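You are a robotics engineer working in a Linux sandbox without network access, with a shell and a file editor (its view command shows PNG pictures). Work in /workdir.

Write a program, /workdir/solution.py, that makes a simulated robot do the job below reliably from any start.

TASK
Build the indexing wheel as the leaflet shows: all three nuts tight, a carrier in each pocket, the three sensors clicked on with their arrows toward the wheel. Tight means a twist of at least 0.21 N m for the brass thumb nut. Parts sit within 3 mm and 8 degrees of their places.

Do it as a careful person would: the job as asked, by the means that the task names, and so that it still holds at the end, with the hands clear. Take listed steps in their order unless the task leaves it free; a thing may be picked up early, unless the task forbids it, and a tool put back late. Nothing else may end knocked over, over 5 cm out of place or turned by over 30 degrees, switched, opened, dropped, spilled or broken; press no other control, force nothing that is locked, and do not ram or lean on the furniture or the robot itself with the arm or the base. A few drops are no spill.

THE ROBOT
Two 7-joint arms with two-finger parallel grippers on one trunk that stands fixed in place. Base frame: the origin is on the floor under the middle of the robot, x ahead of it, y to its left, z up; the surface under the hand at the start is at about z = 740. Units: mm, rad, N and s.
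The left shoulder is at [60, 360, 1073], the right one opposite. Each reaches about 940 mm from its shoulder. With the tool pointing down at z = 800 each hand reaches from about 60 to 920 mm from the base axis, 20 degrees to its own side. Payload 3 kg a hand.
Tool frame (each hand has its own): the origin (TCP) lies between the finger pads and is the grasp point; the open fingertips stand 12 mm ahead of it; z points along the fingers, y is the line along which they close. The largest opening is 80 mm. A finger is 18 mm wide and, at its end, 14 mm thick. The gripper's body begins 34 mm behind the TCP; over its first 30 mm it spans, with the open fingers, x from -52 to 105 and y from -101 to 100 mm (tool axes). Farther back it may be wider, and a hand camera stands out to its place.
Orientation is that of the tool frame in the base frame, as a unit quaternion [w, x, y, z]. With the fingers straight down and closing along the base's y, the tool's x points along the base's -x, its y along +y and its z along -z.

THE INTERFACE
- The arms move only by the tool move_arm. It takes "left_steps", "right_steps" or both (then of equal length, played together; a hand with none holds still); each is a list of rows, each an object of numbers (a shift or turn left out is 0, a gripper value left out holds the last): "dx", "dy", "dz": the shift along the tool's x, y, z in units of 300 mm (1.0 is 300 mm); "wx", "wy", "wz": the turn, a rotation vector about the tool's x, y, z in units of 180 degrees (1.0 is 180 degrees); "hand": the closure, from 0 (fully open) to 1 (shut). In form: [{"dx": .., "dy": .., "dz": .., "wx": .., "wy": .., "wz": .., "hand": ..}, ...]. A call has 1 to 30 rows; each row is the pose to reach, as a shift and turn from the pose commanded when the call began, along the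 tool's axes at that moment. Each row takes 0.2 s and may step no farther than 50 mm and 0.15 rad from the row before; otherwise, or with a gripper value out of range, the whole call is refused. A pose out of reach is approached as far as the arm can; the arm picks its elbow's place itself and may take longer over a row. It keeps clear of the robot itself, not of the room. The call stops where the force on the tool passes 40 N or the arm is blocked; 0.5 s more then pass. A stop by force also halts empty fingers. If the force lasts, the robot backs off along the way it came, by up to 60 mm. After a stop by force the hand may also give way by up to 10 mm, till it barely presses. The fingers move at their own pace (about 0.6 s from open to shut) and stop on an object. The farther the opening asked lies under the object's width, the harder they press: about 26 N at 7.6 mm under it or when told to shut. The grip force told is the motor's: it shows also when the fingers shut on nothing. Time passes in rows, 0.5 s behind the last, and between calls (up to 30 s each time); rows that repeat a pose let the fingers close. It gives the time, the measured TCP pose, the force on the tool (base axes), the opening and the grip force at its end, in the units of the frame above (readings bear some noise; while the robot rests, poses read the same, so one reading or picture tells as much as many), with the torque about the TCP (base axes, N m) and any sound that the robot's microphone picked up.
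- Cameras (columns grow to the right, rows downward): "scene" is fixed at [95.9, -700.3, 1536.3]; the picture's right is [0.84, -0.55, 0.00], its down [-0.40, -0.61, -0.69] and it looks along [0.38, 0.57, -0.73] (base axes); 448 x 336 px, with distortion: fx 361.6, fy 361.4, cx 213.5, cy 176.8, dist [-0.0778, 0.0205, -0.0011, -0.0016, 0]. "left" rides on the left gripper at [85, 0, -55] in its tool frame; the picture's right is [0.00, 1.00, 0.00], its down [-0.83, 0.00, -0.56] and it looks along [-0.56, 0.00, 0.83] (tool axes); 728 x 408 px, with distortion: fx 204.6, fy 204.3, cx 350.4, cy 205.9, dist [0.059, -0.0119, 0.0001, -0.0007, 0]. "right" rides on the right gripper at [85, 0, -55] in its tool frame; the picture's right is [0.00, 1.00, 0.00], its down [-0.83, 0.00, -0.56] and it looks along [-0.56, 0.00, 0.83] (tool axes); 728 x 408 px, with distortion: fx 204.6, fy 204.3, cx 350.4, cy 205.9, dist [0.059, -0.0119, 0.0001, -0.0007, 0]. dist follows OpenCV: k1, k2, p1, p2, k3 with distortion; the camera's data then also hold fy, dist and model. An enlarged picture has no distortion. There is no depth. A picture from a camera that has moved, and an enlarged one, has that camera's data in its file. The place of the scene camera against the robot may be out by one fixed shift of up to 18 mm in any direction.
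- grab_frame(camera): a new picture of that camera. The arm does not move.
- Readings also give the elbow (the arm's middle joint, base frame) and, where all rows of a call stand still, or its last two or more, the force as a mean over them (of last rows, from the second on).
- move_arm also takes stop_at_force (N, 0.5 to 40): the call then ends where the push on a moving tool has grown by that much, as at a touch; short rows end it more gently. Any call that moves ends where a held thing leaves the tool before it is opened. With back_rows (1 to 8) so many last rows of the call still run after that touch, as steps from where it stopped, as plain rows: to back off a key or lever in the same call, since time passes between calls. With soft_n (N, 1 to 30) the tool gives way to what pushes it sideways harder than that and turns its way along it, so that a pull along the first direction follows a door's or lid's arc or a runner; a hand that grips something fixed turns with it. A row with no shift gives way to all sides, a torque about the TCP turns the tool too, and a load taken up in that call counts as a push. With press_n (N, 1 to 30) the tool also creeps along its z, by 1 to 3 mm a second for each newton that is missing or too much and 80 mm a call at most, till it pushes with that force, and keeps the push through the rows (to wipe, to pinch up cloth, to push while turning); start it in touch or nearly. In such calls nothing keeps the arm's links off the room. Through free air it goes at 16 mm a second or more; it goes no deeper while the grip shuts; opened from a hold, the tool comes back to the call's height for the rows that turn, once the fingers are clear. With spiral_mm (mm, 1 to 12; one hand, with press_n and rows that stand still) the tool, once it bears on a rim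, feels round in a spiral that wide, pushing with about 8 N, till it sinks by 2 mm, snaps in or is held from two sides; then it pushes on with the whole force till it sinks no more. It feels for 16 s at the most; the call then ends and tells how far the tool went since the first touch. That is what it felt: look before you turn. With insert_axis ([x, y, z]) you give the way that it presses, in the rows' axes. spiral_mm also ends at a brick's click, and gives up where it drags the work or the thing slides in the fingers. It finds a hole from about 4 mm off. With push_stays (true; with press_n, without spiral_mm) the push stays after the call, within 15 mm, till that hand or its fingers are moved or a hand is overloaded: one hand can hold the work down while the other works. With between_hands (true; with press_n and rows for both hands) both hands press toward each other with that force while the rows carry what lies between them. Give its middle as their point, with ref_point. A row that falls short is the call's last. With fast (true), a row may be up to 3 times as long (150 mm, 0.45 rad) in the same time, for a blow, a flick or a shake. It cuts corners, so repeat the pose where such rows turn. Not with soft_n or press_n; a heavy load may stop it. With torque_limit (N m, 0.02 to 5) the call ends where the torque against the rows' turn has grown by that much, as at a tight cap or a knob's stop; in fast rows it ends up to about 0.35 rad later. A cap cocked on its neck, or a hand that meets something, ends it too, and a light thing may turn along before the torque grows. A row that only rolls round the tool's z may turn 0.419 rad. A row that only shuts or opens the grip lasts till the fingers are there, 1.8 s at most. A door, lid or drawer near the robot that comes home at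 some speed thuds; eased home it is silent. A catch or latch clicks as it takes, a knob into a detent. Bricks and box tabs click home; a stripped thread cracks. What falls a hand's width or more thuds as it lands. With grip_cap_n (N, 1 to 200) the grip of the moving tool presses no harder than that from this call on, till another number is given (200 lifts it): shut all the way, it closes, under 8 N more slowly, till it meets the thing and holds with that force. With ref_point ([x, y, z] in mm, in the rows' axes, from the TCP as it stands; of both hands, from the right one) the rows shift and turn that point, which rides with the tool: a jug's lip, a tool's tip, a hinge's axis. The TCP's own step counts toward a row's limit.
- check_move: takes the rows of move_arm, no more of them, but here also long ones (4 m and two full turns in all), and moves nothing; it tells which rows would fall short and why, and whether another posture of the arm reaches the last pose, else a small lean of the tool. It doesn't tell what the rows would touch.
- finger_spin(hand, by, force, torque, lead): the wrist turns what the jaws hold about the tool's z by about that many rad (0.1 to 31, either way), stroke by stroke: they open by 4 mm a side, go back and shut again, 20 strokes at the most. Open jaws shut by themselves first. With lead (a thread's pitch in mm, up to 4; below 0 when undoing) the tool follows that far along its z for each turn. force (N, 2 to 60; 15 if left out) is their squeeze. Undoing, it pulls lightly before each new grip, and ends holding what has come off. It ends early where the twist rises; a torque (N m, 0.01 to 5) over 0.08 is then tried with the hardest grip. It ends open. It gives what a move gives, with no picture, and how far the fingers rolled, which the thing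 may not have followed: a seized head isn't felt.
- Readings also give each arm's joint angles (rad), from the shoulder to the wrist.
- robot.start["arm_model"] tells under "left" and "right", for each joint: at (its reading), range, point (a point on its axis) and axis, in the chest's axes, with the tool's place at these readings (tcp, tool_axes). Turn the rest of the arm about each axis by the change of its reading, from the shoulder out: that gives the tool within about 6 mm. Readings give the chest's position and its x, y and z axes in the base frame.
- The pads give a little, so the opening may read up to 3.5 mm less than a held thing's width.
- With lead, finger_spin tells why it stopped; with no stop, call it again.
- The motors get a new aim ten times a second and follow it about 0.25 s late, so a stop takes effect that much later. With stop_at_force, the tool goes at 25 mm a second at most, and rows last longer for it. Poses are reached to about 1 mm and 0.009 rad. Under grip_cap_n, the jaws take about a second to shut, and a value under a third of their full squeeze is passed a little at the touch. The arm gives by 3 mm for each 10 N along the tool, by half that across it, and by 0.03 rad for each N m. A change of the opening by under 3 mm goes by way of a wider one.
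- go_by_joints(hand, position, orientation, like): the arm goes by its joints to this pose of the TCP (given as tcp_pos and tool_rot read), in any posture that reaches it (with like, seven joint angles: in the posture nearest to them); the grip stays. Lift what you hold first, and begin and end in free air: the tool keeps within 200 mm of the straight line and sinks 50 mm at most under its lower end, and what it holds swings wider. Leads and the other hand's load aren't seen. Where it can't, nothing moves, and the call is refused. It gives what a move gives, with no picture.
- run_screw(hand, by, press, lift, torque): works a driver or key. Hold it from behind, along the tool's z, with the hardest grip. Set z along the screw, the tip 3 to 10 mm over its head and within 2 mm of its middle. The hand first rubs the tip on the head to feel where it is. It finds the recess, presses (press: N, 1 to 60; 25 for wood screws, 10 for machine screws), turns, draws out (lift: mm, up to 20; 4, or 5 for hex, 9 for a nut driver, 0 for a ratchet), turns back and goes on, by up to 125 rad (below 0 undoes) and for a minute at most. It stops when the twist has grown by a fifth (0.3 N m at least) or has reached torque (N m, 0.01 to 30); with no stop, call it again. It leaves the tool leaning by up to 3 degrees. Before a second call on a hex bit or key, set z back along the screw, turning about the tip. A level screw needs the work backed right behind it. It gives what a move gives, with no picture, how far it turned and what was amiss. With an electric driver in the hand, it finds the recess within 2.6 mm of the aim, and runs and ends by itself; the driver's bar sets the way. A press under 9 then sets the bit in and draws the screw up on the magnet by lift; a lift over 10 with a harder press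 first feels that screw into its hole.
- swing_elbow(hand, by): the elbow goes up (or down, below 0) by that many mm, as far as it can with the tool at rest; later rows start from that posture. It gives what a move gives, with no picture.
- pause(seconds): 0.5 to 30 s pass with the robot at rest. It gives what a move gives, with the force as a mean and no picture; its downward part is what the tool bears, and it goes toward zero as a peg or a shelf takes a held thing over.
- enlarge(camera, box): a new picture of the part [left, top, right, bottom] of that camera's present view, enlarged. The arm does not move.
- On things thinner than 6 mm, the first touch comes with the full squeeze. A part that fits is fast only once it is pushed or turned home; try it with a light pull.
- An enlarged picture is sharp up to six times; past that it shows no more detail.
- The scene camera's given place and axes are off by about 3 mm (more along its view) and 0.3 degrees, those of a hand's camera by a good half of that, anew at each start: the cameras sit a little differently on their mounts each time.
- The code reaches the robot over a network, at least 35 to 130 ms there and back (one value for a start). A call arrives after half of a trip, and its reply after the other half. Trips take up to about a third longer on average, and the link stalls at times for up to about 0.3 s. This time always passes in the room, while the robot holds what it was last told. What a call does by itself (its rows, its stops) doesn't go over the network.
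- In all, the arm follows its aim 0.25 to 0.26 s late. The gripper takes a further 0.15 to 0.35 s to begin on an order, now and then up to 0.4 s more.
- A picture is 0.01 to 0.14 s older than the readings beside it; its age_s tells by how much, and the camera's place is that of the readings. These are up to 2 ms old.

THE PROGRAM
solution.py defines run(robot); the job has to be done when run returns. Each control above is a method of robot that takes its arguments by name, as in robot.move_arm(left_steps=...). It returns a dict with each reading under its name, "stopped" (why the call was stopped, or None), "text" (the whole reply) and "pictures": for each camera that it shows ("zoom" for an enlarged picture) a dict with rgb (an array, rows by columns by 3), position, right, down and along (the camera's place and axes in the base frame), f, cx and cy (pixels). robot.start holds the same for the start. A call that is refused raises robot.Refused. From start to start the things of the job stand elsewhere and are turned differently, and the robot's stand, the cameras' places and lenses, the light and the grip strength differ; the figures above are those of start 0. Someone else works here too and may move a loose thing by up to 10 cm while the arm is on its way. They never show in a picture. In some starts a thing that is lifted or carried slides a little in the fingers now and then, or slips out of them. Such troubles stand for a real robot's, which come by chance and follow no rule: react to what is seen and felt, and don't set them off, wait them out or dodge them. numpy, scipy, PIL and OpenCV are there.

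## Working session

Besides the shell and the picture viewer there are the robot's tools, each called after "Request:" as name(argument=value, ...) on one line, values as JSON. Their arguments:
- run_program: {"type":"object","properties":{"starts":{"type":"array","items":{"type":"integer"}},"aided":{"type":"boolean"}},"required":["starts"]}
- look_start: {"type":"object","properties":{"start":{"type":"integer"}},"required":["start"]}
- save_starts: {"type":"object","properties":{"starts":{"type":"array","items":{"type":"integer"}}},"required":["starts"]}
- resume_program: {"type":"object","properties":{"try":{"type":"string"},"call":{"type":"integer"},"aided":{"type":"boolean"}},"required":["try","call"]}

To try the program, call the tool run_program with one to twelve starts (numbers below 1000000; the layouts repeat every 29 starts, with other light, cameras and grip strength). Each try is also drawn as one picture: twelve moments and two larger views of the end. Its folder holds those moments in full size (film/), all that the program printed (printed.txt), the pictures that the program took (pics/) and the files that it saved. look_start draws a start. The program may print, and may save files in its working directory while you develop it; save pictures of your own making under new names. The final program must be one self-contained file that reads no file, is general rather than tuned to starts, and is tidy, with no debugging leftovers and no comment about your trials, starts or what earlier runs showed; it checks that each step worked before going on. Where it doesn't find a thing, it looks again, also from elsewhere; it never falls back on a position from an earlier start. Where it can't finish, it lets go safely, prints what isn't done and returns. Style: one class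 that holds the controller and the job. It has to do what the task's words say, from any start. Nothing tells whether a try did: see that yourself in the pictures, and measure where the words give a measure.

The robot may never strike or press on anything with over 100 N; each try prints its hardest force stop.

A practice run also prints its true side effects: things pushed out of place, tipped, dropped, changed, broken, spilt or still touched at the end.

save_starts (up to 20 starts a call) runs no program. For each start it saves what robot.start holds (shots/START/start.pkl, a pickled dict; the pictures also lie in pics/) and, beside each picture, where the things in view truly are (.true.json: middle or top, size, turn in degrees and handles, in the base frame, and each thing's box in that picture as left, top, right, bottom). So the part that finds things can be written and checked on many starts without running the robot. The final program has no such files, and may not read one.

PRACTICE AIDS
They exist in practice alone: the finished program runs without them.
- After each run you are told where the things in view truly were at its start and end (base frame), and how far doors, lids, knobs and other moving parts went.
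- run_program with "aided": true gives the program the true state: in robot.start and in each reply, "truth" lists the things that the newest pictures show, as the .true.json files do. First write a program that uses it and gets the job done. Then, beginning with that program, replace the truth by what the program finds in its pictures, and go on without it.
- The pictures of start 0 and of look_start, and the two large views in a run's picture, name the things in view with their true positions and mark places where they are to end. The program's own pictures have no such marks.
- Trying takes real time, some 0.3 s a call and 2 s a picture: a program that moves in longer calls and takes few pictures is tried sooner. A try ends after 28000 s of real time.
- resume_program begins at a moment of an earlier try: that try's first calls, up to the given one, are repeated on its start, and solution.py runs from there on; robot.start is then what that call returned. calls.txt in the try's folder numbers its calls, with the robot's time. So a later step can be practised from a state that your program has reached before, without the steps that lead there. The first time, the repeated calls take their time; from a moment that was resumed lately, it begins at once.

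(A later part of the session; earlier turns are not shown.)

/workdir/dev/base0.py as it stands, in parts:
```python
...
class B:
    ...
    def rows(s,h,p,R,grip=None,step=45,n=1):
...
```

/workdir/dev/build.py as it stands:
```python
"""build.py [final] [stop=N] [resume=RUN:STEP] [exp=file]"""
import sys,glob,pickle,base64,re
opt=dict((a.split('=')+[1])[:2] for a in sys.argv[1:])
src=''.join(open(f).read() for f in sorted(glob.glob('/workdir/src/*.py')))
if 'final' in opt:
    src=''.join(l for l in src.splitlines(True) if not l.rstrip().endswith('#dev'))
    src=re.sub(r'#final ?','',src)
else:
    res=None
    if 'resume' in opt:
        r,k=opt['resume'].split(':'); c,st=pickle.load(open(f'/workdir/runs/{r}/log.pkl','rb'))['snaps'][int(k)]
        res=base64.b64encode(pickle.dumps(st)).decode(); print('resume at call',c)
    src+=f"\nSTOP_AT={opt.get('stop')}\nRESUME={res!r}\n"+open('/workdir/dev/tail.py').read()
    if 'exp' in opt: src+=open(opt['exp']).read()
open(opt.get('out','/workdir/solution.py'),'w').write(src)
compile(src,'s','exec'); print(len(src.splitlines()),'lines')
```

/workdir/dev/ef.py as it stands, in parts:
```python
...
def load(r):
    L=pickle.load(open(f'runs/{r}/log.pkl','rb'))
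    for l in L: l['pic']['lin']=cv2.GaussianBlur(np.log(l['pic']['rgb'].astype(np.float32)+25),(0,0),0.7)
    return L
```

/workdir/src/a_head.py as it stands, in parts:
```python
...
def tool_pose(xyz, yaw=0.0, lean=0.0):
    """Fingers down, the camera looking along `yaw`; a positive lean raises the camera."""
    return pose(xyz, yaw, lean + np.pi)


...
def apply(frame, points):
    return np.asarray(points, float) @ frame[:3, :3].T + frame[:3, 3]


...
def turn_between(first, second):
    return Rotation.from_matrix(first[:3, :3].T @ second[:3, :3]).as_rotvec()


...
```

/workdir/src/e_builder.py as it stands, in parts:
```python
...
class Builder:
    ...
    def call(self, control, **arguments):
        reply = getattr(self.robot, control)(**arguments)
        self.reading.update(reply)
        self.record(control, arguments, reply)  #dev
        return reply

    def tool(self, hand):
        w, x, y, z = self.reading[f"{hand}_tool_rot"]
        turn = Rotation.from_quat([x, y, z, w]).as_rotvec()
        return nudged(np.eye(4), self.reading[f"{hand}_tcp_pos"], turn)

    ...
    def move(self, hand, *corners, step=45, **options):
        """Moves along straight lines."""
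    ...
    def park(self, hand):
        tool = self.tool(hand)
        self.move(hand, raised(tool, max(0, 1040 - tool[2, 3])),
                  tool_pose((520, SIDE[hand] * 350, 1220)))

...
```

Request:
run_program(starts=[0,7,12])

```text
start 0: the program ran to its end; ended at 514 s after 227 calls; force stops 0; side effects: none; picture: runs/010_start0/film.png
truly, at the start (base frame, mm): white spacer middle [320.0, 278.0, 748.0], turned 74.0 degrees; white spacer middle [399.0, 444.0, 748.0], turned 84.0 degrees; white spacer middle [341.0, -154.0, 748.0], turned 139.0 degrees; white spacer middle [279.0, 319.0, 748.0], turned 119.0 degrees; curved guide rail middle [430.0, -167.0, 745.0], turned 139.0 degrees; curved guide rail middle [420.0, 260.0, 745.0], turned -176.0 degrees; green thrust ring middle [291.0, -59.0, 745.0], turned 26.0 degrees; purple star wheel middle [521.0, 226.0, 748.0], turned 175.0 degrees; purple star wheel middle [526.0, 417.0, 748.0], turned 37.0 degrees; steel clamp collar middle [398.0, 365.0, 744.0], turned -117.0 degrees; white test carrier middle [457.0, -285.0, 763.0], turned 7.0 degrees; white test carrier middle [340.0, -414.0, 763.0], turned -157.0 degrees; white test carrier middle [664.0, -369.0, 763.0], turned -152.0 degrees; white test carrier middle [510.0, -437.0, 763.0], turned -42.0 degrees; brass thumb nut middle [303.0, -224.0, 748.0], turned -178.0 degrees; brass thumb nut middle [318.0, 209.0, 748.0], turned -79.0 degrees
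truly, at the end (base frame, mm): white spacer middle [496.0, -46.0, 794.0], turned 44.0 degrees; white spacer middle [496.0, 86.0, 794.0], turned 23.0 degrees; white spacer middle [404.0, -47.0, 794.0], turned 120.0 degrees; curved guide rail middle [450.0, -54.0, 807.0], turned -90.0 degrees; curved guide rail middle [450.0, 94.0, 807.0], turned 90.0 degrees; green thrust ring middle [291.0, -59.0, 745.0], turned 26.0 degrees; purple star wheel middle [521.0, 226.0, 748.0], turned 175.0 degrees; purple star wheel middle [526.0, 417.0, 748.0], turned 37.0 degrees; steel clamp collar middle [398.0, 365.0, 744.0], turned -117.0 degrees; white test carrier middle [457.0, -285.0, 763.0], turned 7.0 degrees; white test carrier middle [340.0, -414.0, 763.0], turned -157.0 degrees; white test carrier middle [664.0, -369.0, 763.0], turned -152.0 degrees; white test carrier middle [510.0, -437.0, 763.0], turned -42.0 degrees; brass thumb nut middle [303.0, -224.0, 748.0], turned -178.0 degrees; brass thumb nut middle [496.0, -46.0, 820.0], turned -138.0 degrees; brass thumb nut middle [252.0, 205.0, 748.0], turned 93.0 degrees
fitted 7 sim 514 real 790 ['#3REMARK', '#3SPIRAL']

start 7: the program ran to its end; ended at 521 s after 225 calls; force stops 0; side effects: none; picture: runs/010_start7/film.png
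truly, at the start (base frame, mm): white spacer middle [602.0, -300.0, 748.0], turned 21.0 degrees; white spacer middle [485.0, 244.0, 748.0], turned 141.0 degrees; white spacer middle [353.0, -184.0, 748.0], turned -2.0 degrees; white spacer middle [348.0, -116.0, 748.0], turned 41.0 degrees; curved guide rail middle [456.0, -174.0, 745.0], turned -75.0 degrees; curved guide rail middle [398.0, 302.0, 745.0], turned -173.0 degrees; green thrust ring middle [369.0, 166.0, 745.0], turned 152.0 degrees; purple star wheel middle [595.0, 210.0, 748.0], turned -70.0 degrees; purple star wheel middle [566.0, 424.0, 748.0], turned 148.0 degrees; steel clamp collar middle [379.0, 441.0, 744.0], turned -65.0 degrees; white test carrier middle [297.0, -137.0, 763.0], turned 165.0 degrees; white test carrier middle [410.0, -454.0, 763.0], turned 120.0 degrees; white test carrier middle [601.0, -200.0, 763.0], turned -15.0 degrees; white test carrier middle [479.0, -249.0, 763.0], turned -89.0 degrees; brass thumb nut middle [300.0, -363.0, 748.0], turned -172.0 degrees; brass thumb nut middle [292.0, 359.0, 748.0], turned -91.0 degrees
truly, at the end (base frame, mm): white spacer middle [454.0, 86.0, 794.0], turned 52.0 degrees; white spacer middle [547.0, 85.0, 794.0], turned 169.0 degrees; white spacer middle [547.0, -46.0, 794.0], turned 71.0 degrees; curved guide rail middle [500.0, -54.0, 807.0], turned -90.0 degrees; curved guide rail middle [500.0, 94.0, 807.0], turned 90.0 degrees; green thrust ring middle [369.0, 166.0, 745.0], turned 152.0 degrees; purple star wheel middle [595.0, 210.0, 748.0], turned -70.0 degrees; purple star wheel middle [566.0, 424.0, 748.0], turned 148.0 degrees; steel clamp collar middle [379.0, 441.0, 744.0], turned -65.0 degrees; white test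 carrier middle [297.0, -137.0, 763.0], turned 165.0 degrees; white test carrier middle [601.0, -200.0, 763.0], turned -15.0 degrees; white test carrier middle [479.0, -249.0, 763.0], turned -89.0 degrees; brass thumb nut middle [546.0, -47.0, 820.0], turned -146.0 degrees; brass thumb nut middle [453.0, 163.0, 748.0], turned -67.0 degrees; orange photo eye middle [509.0, -356.0, 756.0], turned 106.0 degrees; orange photo eye middle [659.0, -221.0, 756.0], turned -33.0 degrees
fitted 7 sim 521 real 792 ['#4REMARK']

start 12: the program ran to its end; ended at 498 s after 222 calls; force stops 0; side effects: none; picture: runs/010_start12/film.png
truly, at the start (base frame, mm): white spacer middle [438.0, 123.0, 748.0], turned 9.0 degrees; white spacer middle [599.0, 352.0, 748.0], turned 26.0 degrees; white spacer middle [639.0, -150.0, 748.0], turned 71.0 degrees; white spacer middle [515.0, 269.0, 748.0], turned -57.0 degrees; curved guide rail middle [397.0, 15.0, 745.0], turned -112.0 degrees; curved guide rail middle [476.0, 176.0, 745.0], turned 95.0 degrees; green thrust ring middle [492.0, 475.0, 745.0], turned -58.0 degrees; purple star wheel middle [691.0, 264.0, 748.0], turned -97.0 degrees; purple star wheel middle [771.0, 406.0, 748.0], turned 11.0 degrees; steel clamp collar middle [404.0, 315.0, 744.0], turned -128.0 degrees; white test carrier middle [411.0, -127.0, 763.0], turned 109.0 degrees; white test carrier middle [532.0, -342.0, 763.0], turned -178.0 degrees; white test carrier middle [736.0, -160.0, 763.0], turned -40.0 degrees; white test carrier middle [466.0, -413.0, 763.0], turned 32.0 degrees; brass thumb nut middle [478.0, -236.0, 748.0], turned -32.0 degrees; brass thumb nut middle [406.0, 252.0, 748.0], turned -145.0 degrees
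truly, at the end (base frame, mm): white spacer middle [553.0, -47.0, 794.0], turned -97.0 degrees; white spacer middle [647.0, -46.0, 794.0], turned -20.0 degrees; white spacer middle [553.0, 86.0, 794.0], turned 71.0 degrees; white spacer middle [646.0, 85.0, 794.0], turned -24.0 degrees; curved guide rail middle [600.0, 94.0, 807.0], turned 90.0 degrees; curved guide rail middle [600.0, -54.0, 807.0], turned -90.0 degrees; green thrust ring middle [492.0, 475.0, 745.0], turned -58.0 degrees; purple star wheel middle [691.0, 264.0, 748.0], turned -97.0 degrees; purple star wheel middle [771.0, 406.0, 748.0], turned 11.0 degrees; steel clamp collar middle [404.0, 315.0, 744.0], turned -128.0 degrees; white test carrier middle [411.0, -127.0, 763.0], turned 109.0 degrees; white test carrier middle [532.0, -342.0, 763.0], turned -178.0 degrees; white test carrier middle [736.0, -160.0, 763.0], turned -40.0 degrees; white test carrier middle [466.0, -413.0, 763.0], turned 32.0 degrees; brass thumb nut middle [478.0, -236.0, 748.0], turned -32.0 degrees; brass thumb nut middle [646.0, -47.0, 820.0], turned 171.0 degrees
fitted 7 sim 498 real 829 []
```

```bash
cd /workdir; cut -c1-520 runs/010_start0/notes.txt; grep -v "stock" runs/010_start7/notes.txt | grep -E "REMARK|hold|#6|grip|lower|cal|around" | cut -c1-300
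```

```text
c4 v0 t3 #0 plate 0.82 [447.   18.  785.7]
c22 v6 t26 #0 cal right [450.14  20.06 785.76] -2.05 [-2.18  1.85 -0.6 ] [-2.4   2.9   1.96] 0.97
c56 v17 t66 #0 cal left [450.11  19.92 786.14] 2.38 [-2.03  1.31  1.15] [ 0.09 -2.91  2.41] 0.97
c71 v22 t82 #0 around [192.  45.] 0.08 [np.float64(-680.0), np.float64(552.0)]
c71 v22 t82 #0 stock 20 [('spacer', [399.0, 444.0]), ('carrier', [339.0, -414.0]), ('wheel', [521.0, 227.0]), ('wheel', [526.0, 417.0]), ('carrier', [457.0, -285.0]), ('carrier', [664.0, -369.0]), ('ring', [291.0, -59.0]), ('carrier', [510.0, -437.0]), ('spacer', [319.0, 278.0]), ('spacer', [341.0, -154.0]), ('nut', [303.0, -224.0]), ('collar', [397.0, 366.0]), ('spacer', [279.0, 319.0]), ('nut', [318.0, 209.0]), ('rail', [412.0, 260.0]), ('nut', [251.0, 205.0]), ('sensor', [664.0, -303.0]), ('sensor', [680.0, -178
c71 v22 t82 #0 plan spacer left 7.35 1.05 0.00
c74 v23 t118 #0 pick spacer left [398.85 444.42] [ 0.55 -0.06] 0.98
c80 v23 t125 #0 grip 16.30 17.92 [-0.81 -0.26 -0.6 ]
c83 v24 t129 #0 hold [-0.03  0.35 -0.57] [1.51 2.06 0.  ] 0.98
c86 v24 t133 #0 above [0.32 0.22 0.06]
c88 v24 t138 #0 lower [-0.28 -0.08 -0.14] [-1.0, 0.0, 0.4] None
c92 v25 t142 #0 inspect [0.19 0.12] -0.00 0.73
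c92 v25 t142 #1 plan spacer right 7.00 1.05 1.05
c96 v26 t151 #1 pick spacer right [ 341.24 -153.64] [-0.36  0.44] 0.97
c102 v26 t158 #1 grip 16.90 17.92 [-0.28  0.6   0.4 ]
c105 v27 t161 #1 hold [-0.09 -0.09 -0.11] [16.61  7.71  0.  ] 0.98
c108 v27 t165 #1 above [-0.28 -0.27  0.04]
c110 v27 t170 #1 lower [0.02 0.13 0.34] [-0.7, 0.3, -0.7] stopped in row 10 (right hand): the force on the tool changed by as much as was asked; the commanded pose now lies on the row's line, as far along as the tool got
c114 v28 t174 #1 inspect [ 0.13 -0.1 ] 0.00 0.70
c114 v28 t174 #2 plan spacer right 9.45 1.83 1.31
c117 v29 t178 #2 pick spacer right [319.22 278.16] [0.07 0.3 ] 0.86
c123 v29 t186 #2 grip 16.60 17.92 [-0.09  0.04  0.2 ]
c126 v30 t190 #2 hold [ 0.2   0.09 -0.29] [ 0.08  5.61 -0.  ] 1.00
c129 v30 t194 #2 above [ 0.47 -0.49  0.24]
c131 v30 t198 #2 lower [-0.23  0.61  0.04] [-1.0, -0.7, 1.4] None
c135 v31 t202 #2 inspect [-0.23  0.59] 0.00 0.71
c135 v31 t202 #3 plan spacer right 9.69 1.83 1.31
c138 v32 t207 #3 pick spacer right [278.82 319.36] [0.4  0.09] 0.90
c144 v32 t214 #3 grip 16.80 17.92 [-0.42  0.35  0.4 ]
c147 v33 t218 #3 hold [-0.36  0.04 -0.62] [-0.98 -0.23 -0.  ] 1.00
c150 v33 t221 #3 above [-0.12  0.66 -0.66]
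c151 v33 t223 #3 lower [-0.32  0.36 38.74] [0.4, 0.3, 0.6] stopped in row 4 (right hand): the force on the tool changed by as much as was asked; the commanded pose now lies on the row's line, as far along as the tool got
c152 v33 t230 #3 REMARK stopped in row 2 (right hand): it sank and bears again, or is held from two sides; the commanded pose is now the measured one right joints allow a turn about the tool's z of: [3.142, -4.014] | stopped in row 2 (right hand): it sank and bears again, or is held from two sides; the commanded pose is now the measured one
c152 v33 t230 #3 SPIRAL [-0.92 -1.44 -0.06] [-1.2, -0.3, -1.0] right joints allow a turn about the tool's z of: [3.142, -4.014] | stopped in row 2 (right hand): it sank and bears again, or is held from two sides; the commanded pose is now the measured one
c156 v34 t233 #3 inspect [-0.64 -0.06] 0.00 0.76
c156 v34 t233 #4 plan rail left 8.51 -1.51 -3.14
c161 v35 t245 #4 pick rail left [412.33 259.73] [0.67 0.03] 0.93
c167 v35 t252 #4 grip 22.40 22 [-0.7   0.04 -1.1 ]
c170 v36 t257 #4 hold [-0.07 -0.19 -0.16] [-4.97  6.96 -3.26] 0.96
c173 v36 t261 #4 above [ 0.1  -0.82 -0.24]
c175 v36 t264 #4 lower [-0.1   0.28 -1.14] [-0.5, -0.3, -0.9] None
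c179 v37 t267 #4 inspect [-0.08  0.39] 0.00 0.95
c179 v37 t267 #5 plan rail right 12.53 0.84 3.14
c184 v38 t280 #5 pick rail right [ 424.91 -162.2 ] [-0.07  0.47] 0.94
c190 v38 t287 #5 grip 22.40 22 [-0.04 -0.47  0.5 ]
c194 v39 t294 #5 hold [-0.28  0.49  0.29] [ 1.26 -5.51 -0.54] 0.90
c197 v39 t297 #5 above [0.25 0.3  0.45]
c199 v39 t301 #5 lower [-0.65  0.   -0.95] [-0.3, 0.8, -0.8] None
c203 v40 t304 #5 inspect [-0.68 -0.81] -0.00 0.94
c203 v40 t304 #6 plan nut left 8.80 -0.62 -1.31
c208 v41 t317 #6 pick nut left [317.71 208.68] [0.58 0.19] 0.89
c214 v41 t324 #6 grip 29.50 29 [-0.49  0.13 -0.6 ]
c217 v42 t329 #6 hold [ 0.27  0.34 -1.14] [  5.62   6.25 -24.04] 1.00
c220 v42 t332 #6 above [-0.04  0.05 -0.24]
c221 v42 t335 #6 lower [-0.24 -0.15  7.16] [-1.9, 0.4, 0.0] stopped in row 7 (left hand): the force on the tool changed by as much as was asked; the commanded pose now lies on the row's line, as far along as the tool got
c222 v42 t401 #6 spin 46.46 None fingers rolled: 19.024 | strokes: 7
c223 v42 t467 #6 spin 45.26 None fingers rolled: 15.708 | strokes: 6
c224 v42 t512 #6 spin 45.66 the twist at the wrist rose to the torque asked for fingers rolled: 3.77 | strokes: 5 | stopped: the twist at the wrist rose to the torque asked for
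c227 v43 t514 #6 inspect [ 0.22 -0.4 ] -0.03 0.69
c22 v6 t28 #0 cal right [500.19  19.99 785.42] -0.18 [ 1.38 -1.52 -1.29] [ 0.31 -1.39  2.25] 0.98
c56 v17 t69 #0 cal left [500.22  19.92 785.  ] -2.60 [ 0.72  1.49 -2.14] [ 1.36 -0.38  3.15] 0.97
c71 v22 t86 #0 around [189.  21.] 0.04 [np.float64(-676.0), np.float64(552.0)]
c80 v23 t127 #0 grip 16.90 17.92 [ 0.28 -0.48  0.8 ]
c83 v24 t131 #0 hold [-0.04  0.25  0.35] [ 1.18  3.34 -0.  ] 0.96
c88 v24 t139 #0 lower [-0.04 -0.56  0.7 ] [0.0, 0.2, -0.3] stopped in row 10 (left hand): the force on the tool changed by as much as was asked; the commanded pose now lies on the row's line, as far along as the tool got
c103 v26 t162 #1 grip 17.00 17.92 [-0.18  0.06 -1.  ]
c106 v27 t166 #1 hold [0.1  0.01 0.25] [ 0.29 -0.1  -0.  ] 1.00
c111 v27 t174 #1 lower [0.74 0.25 0.58] [-0.4, -0.9, 0.0] stopped in row 10 (right hand): the force on the tool changed by as much as was asked; the commanded pose now lies on the row's line, as far along as the tool got
c124 v29 t189 #2 grip 17.00 17.92 [-0.08 -0.33  0.  ]
c127 v30 t192 #2 hold [-0.16  0.04  0.07] [ 0.88 -0.31 -0.  ] 1.00
c132 v30 t201 #2 lower [0.23 0.42 0.48] [-0.7, -0.3, 2.7] None
c145 v32 t216 #3 grip 16.30 17.92 [-0.02  0.01 -0.1 ]
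c148 v33 t220 #3 hold [-0.16  0.01  0.24] [-0.66 -1.18 -0.  ] 1.00
c153 v33 t229 #3 lower [ 0.6  -0.25  0.68] [0.9, 0.1, 1.5] None
c159 v34 t241 #4 REMARK stopped in row 13 (left hand): the arm was blocked (forearm on something outside); the commanded pose is now the measured one left joints allow a turn about the tool's z of: [3.665, -4.363] | the left forearm leant on something, up to 62 N | hardest press of base, trunk or ar
c168 v35 t254 #4 grip 22.10 22 [-0.38  0.    0.  ]
c171 v36 t259 #4 hold [-1.07 -0.22  0.46] [-2.41 -0.15  0.96] 1.00
c176 v36 t266 #4 lower [-0.08 -0.69 -0.8 ] [-0.6, -0.2, 0.1] None
c191 v38 t289 #5 grip 22.00 22 [ 0.23  0.82 -0.5 ]
c194 v39 t292 #5 hold [-0.37 -0.62  1.55] [-15.11   2.11   3.23] 0.98
c199 v39 t300 #5 lower [ 0.19  0.13 -1.02] [-0.2, 0.5, 0.6] None
c203 v40 t303 #6 plan nut right 10.08 1.82 1.31
c206 v41 t310 #6 pick nut right [292.36 358.73] [-0.42  0.37] 0.90
c212 v41 t317 #6 grip 27.50 29 [ 0.36 -0.5  -0.5 ]
c215 v42 t321 #6 hold [-0.19 -0.03  0.33] [ 2.17  4.32 60.16] 0.81
c218 v42 t325 #6 above [ 0.24 -0.28 -0.02]
c219 v42 t327 #6 lower [-0.06 -0.18  8.08] [-1.0, 0.2, -0.7] stopped in row 7 (right hand): the force on the tool changed by as much as was asked; the commanded pose now lies on the row's line, as far along as the tool got
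c220 v42 t394 #6 spin 46.88 None hardest press of base, trunk or arm so far: 61 N | stops so far: 1 | fingers rolled: 18.85 | strokes: 7
c221 v42 t459 #6 spin 44.88 None hardest press of base, trunk or arm so far: 61 N | stops so far: 1 | fingers rolled: 15.708 | strokes: 6
c222 v42 t519 #6 spin 43.78 the twist at the wrist rose to the torque asked for hardest press of base, trunk or arm so far: 61 N | stops so far: 1 | fingers rolled: 7.61 | strokes: 6 | stopped: the twist at the wrist rose to the torque asked for
c225 v43 t521 #6 inspect [-0.36 -0.33] 0.07 0.89
```

View /workdir/runs/010_start0/film.png

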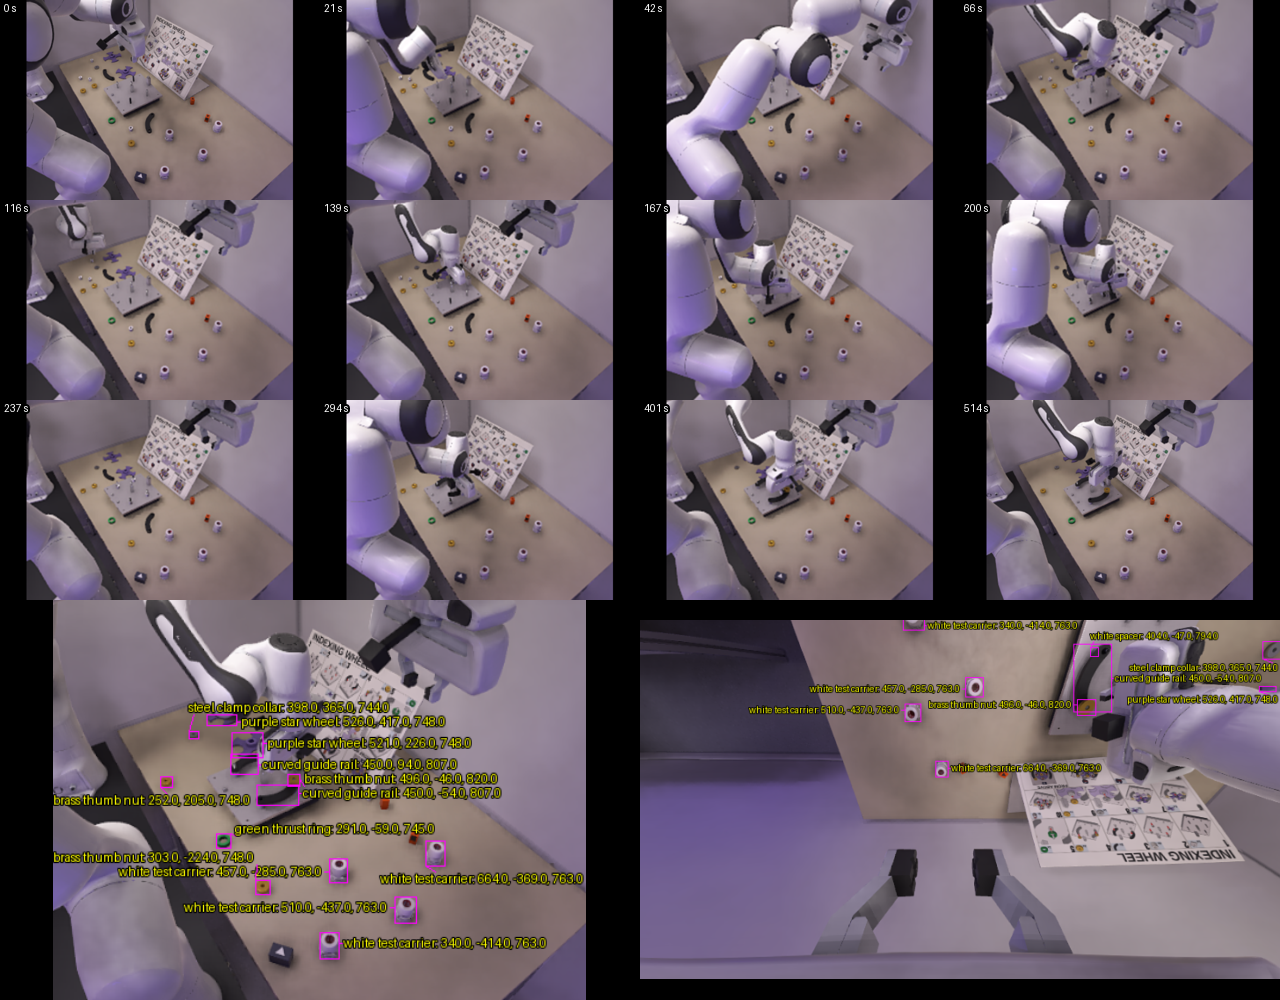

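```bash
cd /workdir; cat > dev/calls.py <<'E'
import sys,pickle,numpy as np
np.set_printoptions(precision=2,suppress=True,linewidth=200)
L=pickle.load(open(f'runs/{sys.argv[1]}/log.pkl','rb')); h=sys.argv[2]
last=None
for i in range(int(sys.argv[3]),min(int(sys.argv[4]),len(L['calls']))+1):
    c,a,r,t=L['calls'][i-1]
    if c=='enlarge' or h+'_tcp_pos' not in r: continue
    if len(sys.argv)>5 and last is not None and np.linalg.norm(np.subtract(r[h+'_tcp_pos'],last))<float(sys.argv[5]): continue
    last=r[h+'_tcp_pos']
    print(i,c[:4],a.get(h+'_steps',''),r[h+'_tcp_pos'],np.array(r[h+'_joint angles']),np.round(r[h+'_elbow']),r[h+'_width'],(r['stopped'] or '')[:40])
E
python3 dev/calls.py 010_start7 left 1 162 30; grep REMARK runs/010_start7/notes.txt; python3 dev/calls.py 010_start0 right 138 152
```

```text
1 move 5 [519.7, 349.8, 1219.9] [ 0.09 -0.32 -0.06  2.03 -0.02  1.43  0.04] [  40.  367. 1398.] 80.1 
39 move 11 [533.4, -47.5, 935.8] [0.42 0.64 0.26 1.5  0.15 1.43 0.61] [ 279.  236. 1280.] 80.1 
42 move 4 [514.4, 88.4, 950.6] [ 0.37  0.11  0.17  2.27 -0.03  0.77  0.56] [ 165.  304. 1377.] 80.1 
45 move 13 [496.7, 7.7, 950.5] [ 0.34  0.2   0.35  2.15 -0.09  0.8  -0.83] [ 184.  287. 1367.] 80.1 
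51 move 4 [463.4, 13.5, 935.7] [ 0.37  0.11  0.39  2.38 -0.94  0.57 -1.36] [ 149.  290. 1378.] 80.1 
54 move 11 [498.6, -13.6, 935.2] [ 0.5   0.45  0.34  1.8  -0.46  1.3  -0.52] [ 231.  237. 1326.] 80.1 
57 move 15 [675.1, 26.7, 1025.0] [0.38 0.75 0.13 1.04 0.05 1.62 0.49] [ 312.  249. 1250.] 80.1 
60 move 7 [759.0, 311.4, 1024.0] [0.05 0.81 0.02 0.93 0.01 1.7  0.07] [ 347.  346. 1229.] 80.1 
63 move 3 [660.0, 289.4, 1024.3] [0.08 0.39 0.04 1.61 0.01 1.44 0.1 ] [ 257.  344. 1331.] 80.1 
66 move 4 [511.3, 261.3, 1026.3] [ 0.12 -0.03  0.07  2.19  0.06  1.29  0.17] [ 132.  346. 1392.] 80.1 
69 move 4 [368.8, 200.3, 1024.6] [ 0.23 -0.4   0.18  2.56  0.19  1.26  0.29] [  12.  358. 1395.] 80.1 
72 move 10 [486.5, 243.1, 810.1] [ 0.2   0.26  0.06  2.58 -0.07  0.3  -0.2 ] [ 214.  318. 1357.] 30.2 
75 move 2 [485.5, 244.5, 773.7] [ 0.19  0.37  0.06  2.56 -0.07  0.22 -0.21] [ 246.  319. 1339.] 30.2 
81 move 9 [547.3, 87.0, 848.7] [ 0.44  0.38  0.07  2.19 -0.05  0.57  0.55] [ 236.  271. 1334.] 16.9 
88 move 10 [547.3, 85.5, 801.0] [ 0.45  0.5   0.06  2.17 -0.07  0.48  0.57] [ 258.  262. 1312.] 16.9 stopped in row 10 (left hand): the force
90 move 5 [547.7, 86.6, 885.3] [ 0.44  0.31  0.07  2.19 -0.05  0.65  0.54] [ 213.  280. 1347.] 25.9 
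93 move 12 [519.3, 351.1, 1221.2] [ 0.2  -0.32 -0.16  2.03 -0.05  1.44  0.07] [  39.  378. 1398.] 25.9 
159 move 22 [404.8, 304.9, 1219.2] [ 0.39 -0.67 -0.16  2.3  -0.1   1.5  -1.04] [ -58.  420. 1372.] 33.6 stopped in row 13 (left hand): the arm w
162 move 22 [391.6, 301.0, 787.5] [ 0.4   0.17 -0.15  2.88  0.28  0.09 -1.47] [ 188.  319. 1372.] 33.6 
c159 v34 t241 #4 REMARK stopped in row 13 (left hand): the arm was blocked (forearm on something outside); the commanded pose is now the measured one left joints allow a turn about the tool's z of: [3.665, -4.363] | the left forearm leant on something, up to 62 N | hardest press of base, trunk or arm so far: 61 N | stops so far: 1 | stopped in row 13 (left hand): the arm was blocked (forearm on something outside); the commanded pose is now the me
139 move 2 [279.6, 319.6, 774.6] [ 1.04  0.94  0.27  1.46 -0.31  0.78 -0.41] [ 194.  -90. 1196.] 29.8 
140 move 5 [279.6, 319.1, 754.2] [ 1.05  0.98  0.26  1.43 -0.32  0.78 -0.41] [ 196.  -83. 1181.] 29.8 
141 move 3 [279.0, 319.7, 755.4] [ 1.04  0.98  0.26  1.44 -0.31  0.76 -0.41] [ 196.  -85. 1186.] 29.8 
142 move 3 [279.6, 319.2, 754.0] [ 1.04  0.98  0.26  1.44 -0.32  0.76 -0.41] [ 194.  -85. 1180.] 29.8 
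143 move 3 [278.8, 319.8, 754.9] [ 1.04  0.98  0.26  1.44 -0.31  0.76 -0.41] [ 194.  -84. 1184.] 29.8 
144 move 1 [279.1, 319.8, 754.9] [ 1.05  0.98  0.26  1.43 -0.32  0.78 -0.41] [ 198.  -84. 1183.] 16.8 
145 move 10 [402.5, 86.8, 854.6] [ 0.7   0.39  0.21  2.17 -0.14  0.59 -0.29] [ 194. -222. 1333.] 16.8 
146 paus  [402.4, 87.1, 854.4] [ 0.7   0.39  0.21  2.17 -0.14  0.59 -0.29] [ 198. -221. 1335.] 16.8 
148 move 4 [403.9, 86.2, 843.6] [ 0.7   0.41  0.21  2.17 -0.15  0.56 -0.28] [ 201. -218. 1328.] 16.8 
149 move 3 [403.9, 86.2, 843.7] [ 0.7   0.41  0.21  2.17 -0.15  0.56 -0.28] [ 201. -218. 1328.] 16.8 
150 move 3 [403.8, 87.6, 842.5] [ 0.7   0.42  0.21  2.16 -0.15  0.57 -0.28] [ 203. -216. 1326.] 16.8 
151 move 7 [403.6, 87.3, 839.4] [ 0.7   0.43  0.21  2.16 -0.16  0.57 -0.28] [ 204. -214. 1325.] 16.8 stopped in row 4 (right hand): the force
152 move 2 [403.0, 85.5, 800.6] [ 0.72  0.51  0.18  2.16 -0.19  0.47 -0.25] [ 220. -202. 1310.] 16.2 stopped in row 2 (right hand): it sank a
```

```bash
cd /workdir; cat > dev/x1.py <<'E'

def EXPERIMENT(b):
    b.park('left')
    h='right'
    b.move(h,tool_pose((450,60,950),1.3))
    b.call('pause',seconds=1)
    T0=b.tool(h); cmd=np.zeros(3)
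    def go(rows,**o):
        nonlocal cmd
        b.call('move_arm',right_steps=[dict(dx=r[0]/300,dy=r[1]/300,dz=r[2]/300) for r in rows],**o)
        cmd=cmd+rows[-1]
        T=b.tool(h); b.note('m',len(rows),rows[-1],apply(np.linalg.inv(T0),T[:3,3])-cmd,(turn_between(T0,T)*1000).round(),b.reading['right_elbow'],o)
    def pause():
        b.call('pause',seconds=1); T=b.tool(h); b.note('p',apply(np.linalg.inv(T0),T[:3,3])-cmd,(turn_between(T0,T)*1000).round(),b.reading['right_elbow'])
    pause()
    for _ in range(6): go([(0.3,0,0)])
    pause()
    for _ in range(4): go([(0,0,1.5)])
    pause()
    for _ in range(4): go([(0,0,3)])
    pause()
    for s in (1,-1,1,-1): go([(s*2,0,0)])
    for s in (1,-1,1,-1): go([(0,s*2,0)])
    for s in (1,1): go([(0,0,1.5*k) for k in range(1,8)],stop_at_force=4)
    pause()
    for s in (-1,1,-1,1): go([(0,0,s*3*k) for k in range(1,8)]); pause()
    go([(0,0,0)]*4); go([(0,0,0)]*4)
    for s in (1,-1): 
        go([(s*40*k,0,0) for k in range(1,3)]); pause(); go([(0,0,3)]); go([(0,0,3)])
E
python3 dev/build.py exp=dev/x1.py; python3 - <<'E'
import pickle,numpy as np
for s in (0,7,12):
    L=pickle.load(open(f'/workdir/runs/010_start{s}/log.pkl','rb'))
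    R=[c[2] for c in L['calls'] if 'left_elbow' in c[2]]
    print(s,[(r['left_elbow'],r['left_tcp_pos']) for r in sorted(R,key=lambda r:-r['left_elbow'][1])[:1]],[np.abs([r[h+'_joint angles'][2] for r in R]).max() for h in ('left','right')])
E
```

```text
1018 lines
0 [([234.2, 407.5, 1344.7], [398.6, 444.1, 753.9])] [np.float64(0.92), np.float64(0.394)]
7 [([-57.6, 419.9, 1372.1], [404.8, 304.9, 1219.2])] [np.float64(0.485), np.float64(0.654)]
12 [([302.4, 379.3, 1289.7], [599.3, 352.4, 754.4])] [np.float64(0.737), np.float64(0.635)]
```

Request:
run_program(starts=[0])

```text
start 0: the program ran to its end; ended at 58 s after 50 calls; force stops 0; side effects: none; picture: runs/011_start0/film.png
truly, at the start (base frame, mm): white spacer middle [320.0, 278.0, 748.0], turned 74.0 degrees; white spacer middle [399.0, 444.0, 748.0], turned 84.0 degrees; white spacer middle [341.0, -154.0, 748.0], turned 139.0 degrees; white spacer middle [279.0, 319.0, 748.0], turned 119.0 degrees; curved guide rail middle [430.0, -167.0, 745.0], turned 139.0 degrees; curved guide rail middle [420.0, 260.0, 745.0], turned -176.0 degrees; green thrust ring middle [291.0, -59.0, 745.0], turned 26.0 degrees; purple star wheel middle [521.0, 226.0, 748.0], turned 175.0 degrees; purple star wheel middle [526.0, 417.0, 748.0], turned 37.0 degrees; steel clamp collar middle [398.0, 365.0, 744.0], turned -117.0 degrees; white test carrier middle [457.0, -285.0, 763.0], turned 7.0 degrees; white test carrier middle [340.0, -414.0, 763.0], turned -157.0 degrees; white test carrier middle [664.0, -369.0, 763.0], turned -152.0 degrees; white test carrier middle [510.0, -437.0, 763.0], turned -42.0 degrees; brass thumb nut middle [303.0, -224.0, 748.0], turned -178.0 degrees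; brass thumb nut middle [318.0, 209.0, 748.0], turned -79.0 degrees
truly, at the end (base frame, mm): white spacer middle [320.0, 278.0, 748.0], turned 74.0 degrees; white spacer middle [399.0, 444.0, 748.0], turned 84.0 degrees; white spacer middle [341.0, -154.0, 748.0], turned 139.0 degrees; white spacer middle [279.0, 319.0, 748.0], turned 119.0 degrees; curved guide rail middle [430.0, -167.0, 745.0], turned 139.0 degrees; curved guide rail middle [420.0, 260.0, 745.0], turned -176.0 degrees; green thrust ring middle [291.0, -59.0, 745.0], turned 26.0 degrees; purple star wheel middle [521.0, 226.0, 748.0], turned 175.0 degrees; purple star wheel middle [526.0, 417.0, 748.0], turned 37.0 degrees; steel clamp collar middle [398.0, 365.0, 744.0], turned -117.0 degrees; white test carrier middle [457.0, -285.0, 763.0], turned 7.0 degrees; white test carrier middle [340.0, -414.0, 763.0], turned -157.0 degrees; white test carrier middle [664.0, -369.0, 763.0], turned -152.0 degrees; white test carrier middle [510.0, -437.0, 763.0], turned -42.0 degrees; brass thumb nut middle [303.0, -224.0, 748.0], turned -178.0 degrees; brass thumb nut middle [318.0, 209.0, 748.0], turned -79.0 degrees
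fitted 0 sim 58 real 52 []
```

```bash
cd /workdir; cut -d' ' -f5- runs/011_start0/notes.txt
```

```text
p [0. 0. 0.] [0. 0. 0.] [174.1, -260.8, 1362.7]
m 1 (0.3, 0, 0) [-0.3  0.   0. ] [0. 0. 0.] [174.1, -260.8, 1362.7] {}
m 1 (0.3, 0, 0) [-0.6  0.   0. ] [0. 0. 0.] [174.1, -260.8, 1362.7] {}
m 1 (0.3, 0, 0) [-0.29  0.35  0.7 ] [0. 0. 0.] [172.5, -259.4, 1361.2] {}
m 1 (0.3, 0, 0) [-0.78  0.4   0.6 ] [0. 0. 0.] [173.8, -259.5, 1360.1] {}
m 1 (0.3, 0, 0) [-1.08  0.4   0.6 ] [0. 0. 0.] [173.8, -259.5, 1360.1] {}
m 1 (0.3, 0, 0) [-0.01 -0.29  0.6 ] [0. 0. 0.] [168.5, -258.7, 1362.7] {}
p [-0.01 -0.29  0.6 ] [0. 0. 0.] [168.5, -258.7, 1362.7]
m 1 (0, 0, 1.5) [-0.02 -0.29  0.2 ] [0. 0. 0.] [175.0, -257.8, 1361.9] {}
m 1 (0, 0, 1.5) [-0.24 -0.34  0.1 ] [0. 0. 0.] [173.1, -256.8, 1361.5] {}
m 1 (0, 0, 1.5) [-0.25 -0.34 -0.1 ] [0. 0. 0.] [171.9, -263.3, 1363.6] {}
m 1 (0, 0, 1.5) [-0.35 -0.32 -0.4 ] [0. 0. 0.] [171.8, -257.9, 1360.9] {}
p [-0.35 -0.32 -0.5 ] [0. 0. 0.] [171.8, -257.9, 1360.9]
m 1 (0, 0, 3) [-0.45 -0.3   0.2 ] [0. 0. 0.] [175.0, -256.1, 1357.4] {}
m 1 (0, 0, 3) [-0.39 -0.43  0.1 ] [0. 0. 0.] [175.5, -257.2, 1358.1] {}
m 1 (0, 0, 3) [-0.47 -0.31  0.1 ] [0. 0. 0.] [179.0, -255.9, 1358.7] {}
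m 1 (0, 0, 3) [-0.29 -0.38  0.4 ] [0. 0. 0.] [179.5, -257.9, 1356.6] {}
p [-0.41 -0.45  0.3 ] [0. 0. 0.] [179.5, -257.9, 1356.6]
m 1 (2, 0, 0) [-0.84  0.36  0.71] [0. 0. 0.] [179.8, -255.2, 1359.1] {}
m 1 (-2, 0, 0) [-0.54 -0.52  0.2 ] [0. 0. 0.] [178.2, -252.7, 1356.0] {}
m 1 (2, 0, 0) [-0.74  0.33  0.61] [0. 0. 0.] [181.8, -257.5, 1359.6] {}
m 1 (-2, 0, 0) [-0.85  0.61  0.4 ] [0. 0. 0.] [176.1, -256.5, 1358.8] {}
m 1 (0, 2, 0) [-1.25 -0.24  0.61] [0. 0. 0.] [179.0, -253.4, 1353.6] {}
m 1 (0, -2, 0) [-0.66  0.14  0.1 ] [0. 0. 0.] [179.2, -252.7, 1356.5] {}
m 1 (0, 2, 0) [-0.24  0.41  0.31] [0. 0. 0.] [176.2, -258.3, 1357.6] {}
m 1 (0, -2, 0) [-0.81 -0.02  0.4 ] [0. 0. 0.] [177.5, -255.7, 1357.0] {}
m 7 (0, 0, 10.5) [-0.72  0.02  0.2 ] [0. 0. 0.] [182.3, -254.0, 1356.2] {'stop_at_force': 4}
m 7 (0, 0, 10.5) [-0.8   0.22  0.4 ] [0. 0. 0.] [188.4, -245.9, 1353.2] {'stop_at_force': 4}
p [-0.8   0.22  0.3 ] [0. 0. 0.] [188.4, -245.9, 1353.2]
m 7 (0, 0, -21) [-0.31 -0.06  0.6 ] [0. 0. 0.] [183.4, -253.5, 1358.8] {}
p [-0.18  0.01  0.71] [0. 0. 0.] [183.4, -253.5, 1358.8]
m 7 (0, 0, 21) [-0.58  0.26  0.3 ] [0. 0. 0.] [186.4, -246.4, 1354.4] {}
p [-0.46  0.33  0.31] [0. 0. 0.] [186.4, -246.4, 1354.4]
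m 7 (0, 0, -21) [0.03 0.78 0.01] [0. 0. 0.] [178.9, -257.1, 1360.3] {}
p [0.03 0.78 0.11] [0. 0. 0.] [178.3, -258.1, 1357.3]
m 7 (0, 0, 21) [-0.57 -0.06  0.3 ] [0. 0. 0.] [190.0, -250.1, 1352.8] {}
p [-0.57 -0.06  0.2 ] [0. 0. 0.] [186.9, -250.1, 1353.6]
m 4 (0, 0, 0) [-0.57 -0.06  0.2 ] [0. 0. 0.] [186.9, -250.1, 1353.6] {}
m 4 (0, 0, 0) [-0.57 -0.06  0.2 ] [0. 0. 0.] [186.9, -250.1, 1353.6] {}
m 2 (80, 0, 0) [-1.06 -0.04  0.96] [ 1. -4. -0.] [152.9, -286.0, 1379.4] {}
p [-0.53  0.02  0.96] [ 1. -2.  0.] [152.9, -286.0, 1379.4]
m 1 (0, 0, 3) [-0.53  0.01  0.86] [ 1. -2.  0.] [156.3, -284.3, 1375.8] {}
m 1 (0, 0, 3) [-0.76 -0.04  0.46] [ 1. -2.  0.] [153.4, -282.9, 1373.4] {}
m 2 (-80, 0, 0) [-1.2   0.72  1.5 ] [0. 3. 0.] [194.4, -248.3, 1349.2] {}
p [-1.06  0.47  1.3 ] [ 1. -2.  0.] [189.8, -247.1, 1350.5]
m 1 (0, 0, 3) [-1.29  0.42  0.8 ] [ 1. -2.  0.] [193.9, -245.3, 1348.3] {}
m 1 (0, 0, 3) [-1.11 -0.05  0.6 ] [ 1. -2.  1.] [195.5, -246.6, 1349.0] {}
```

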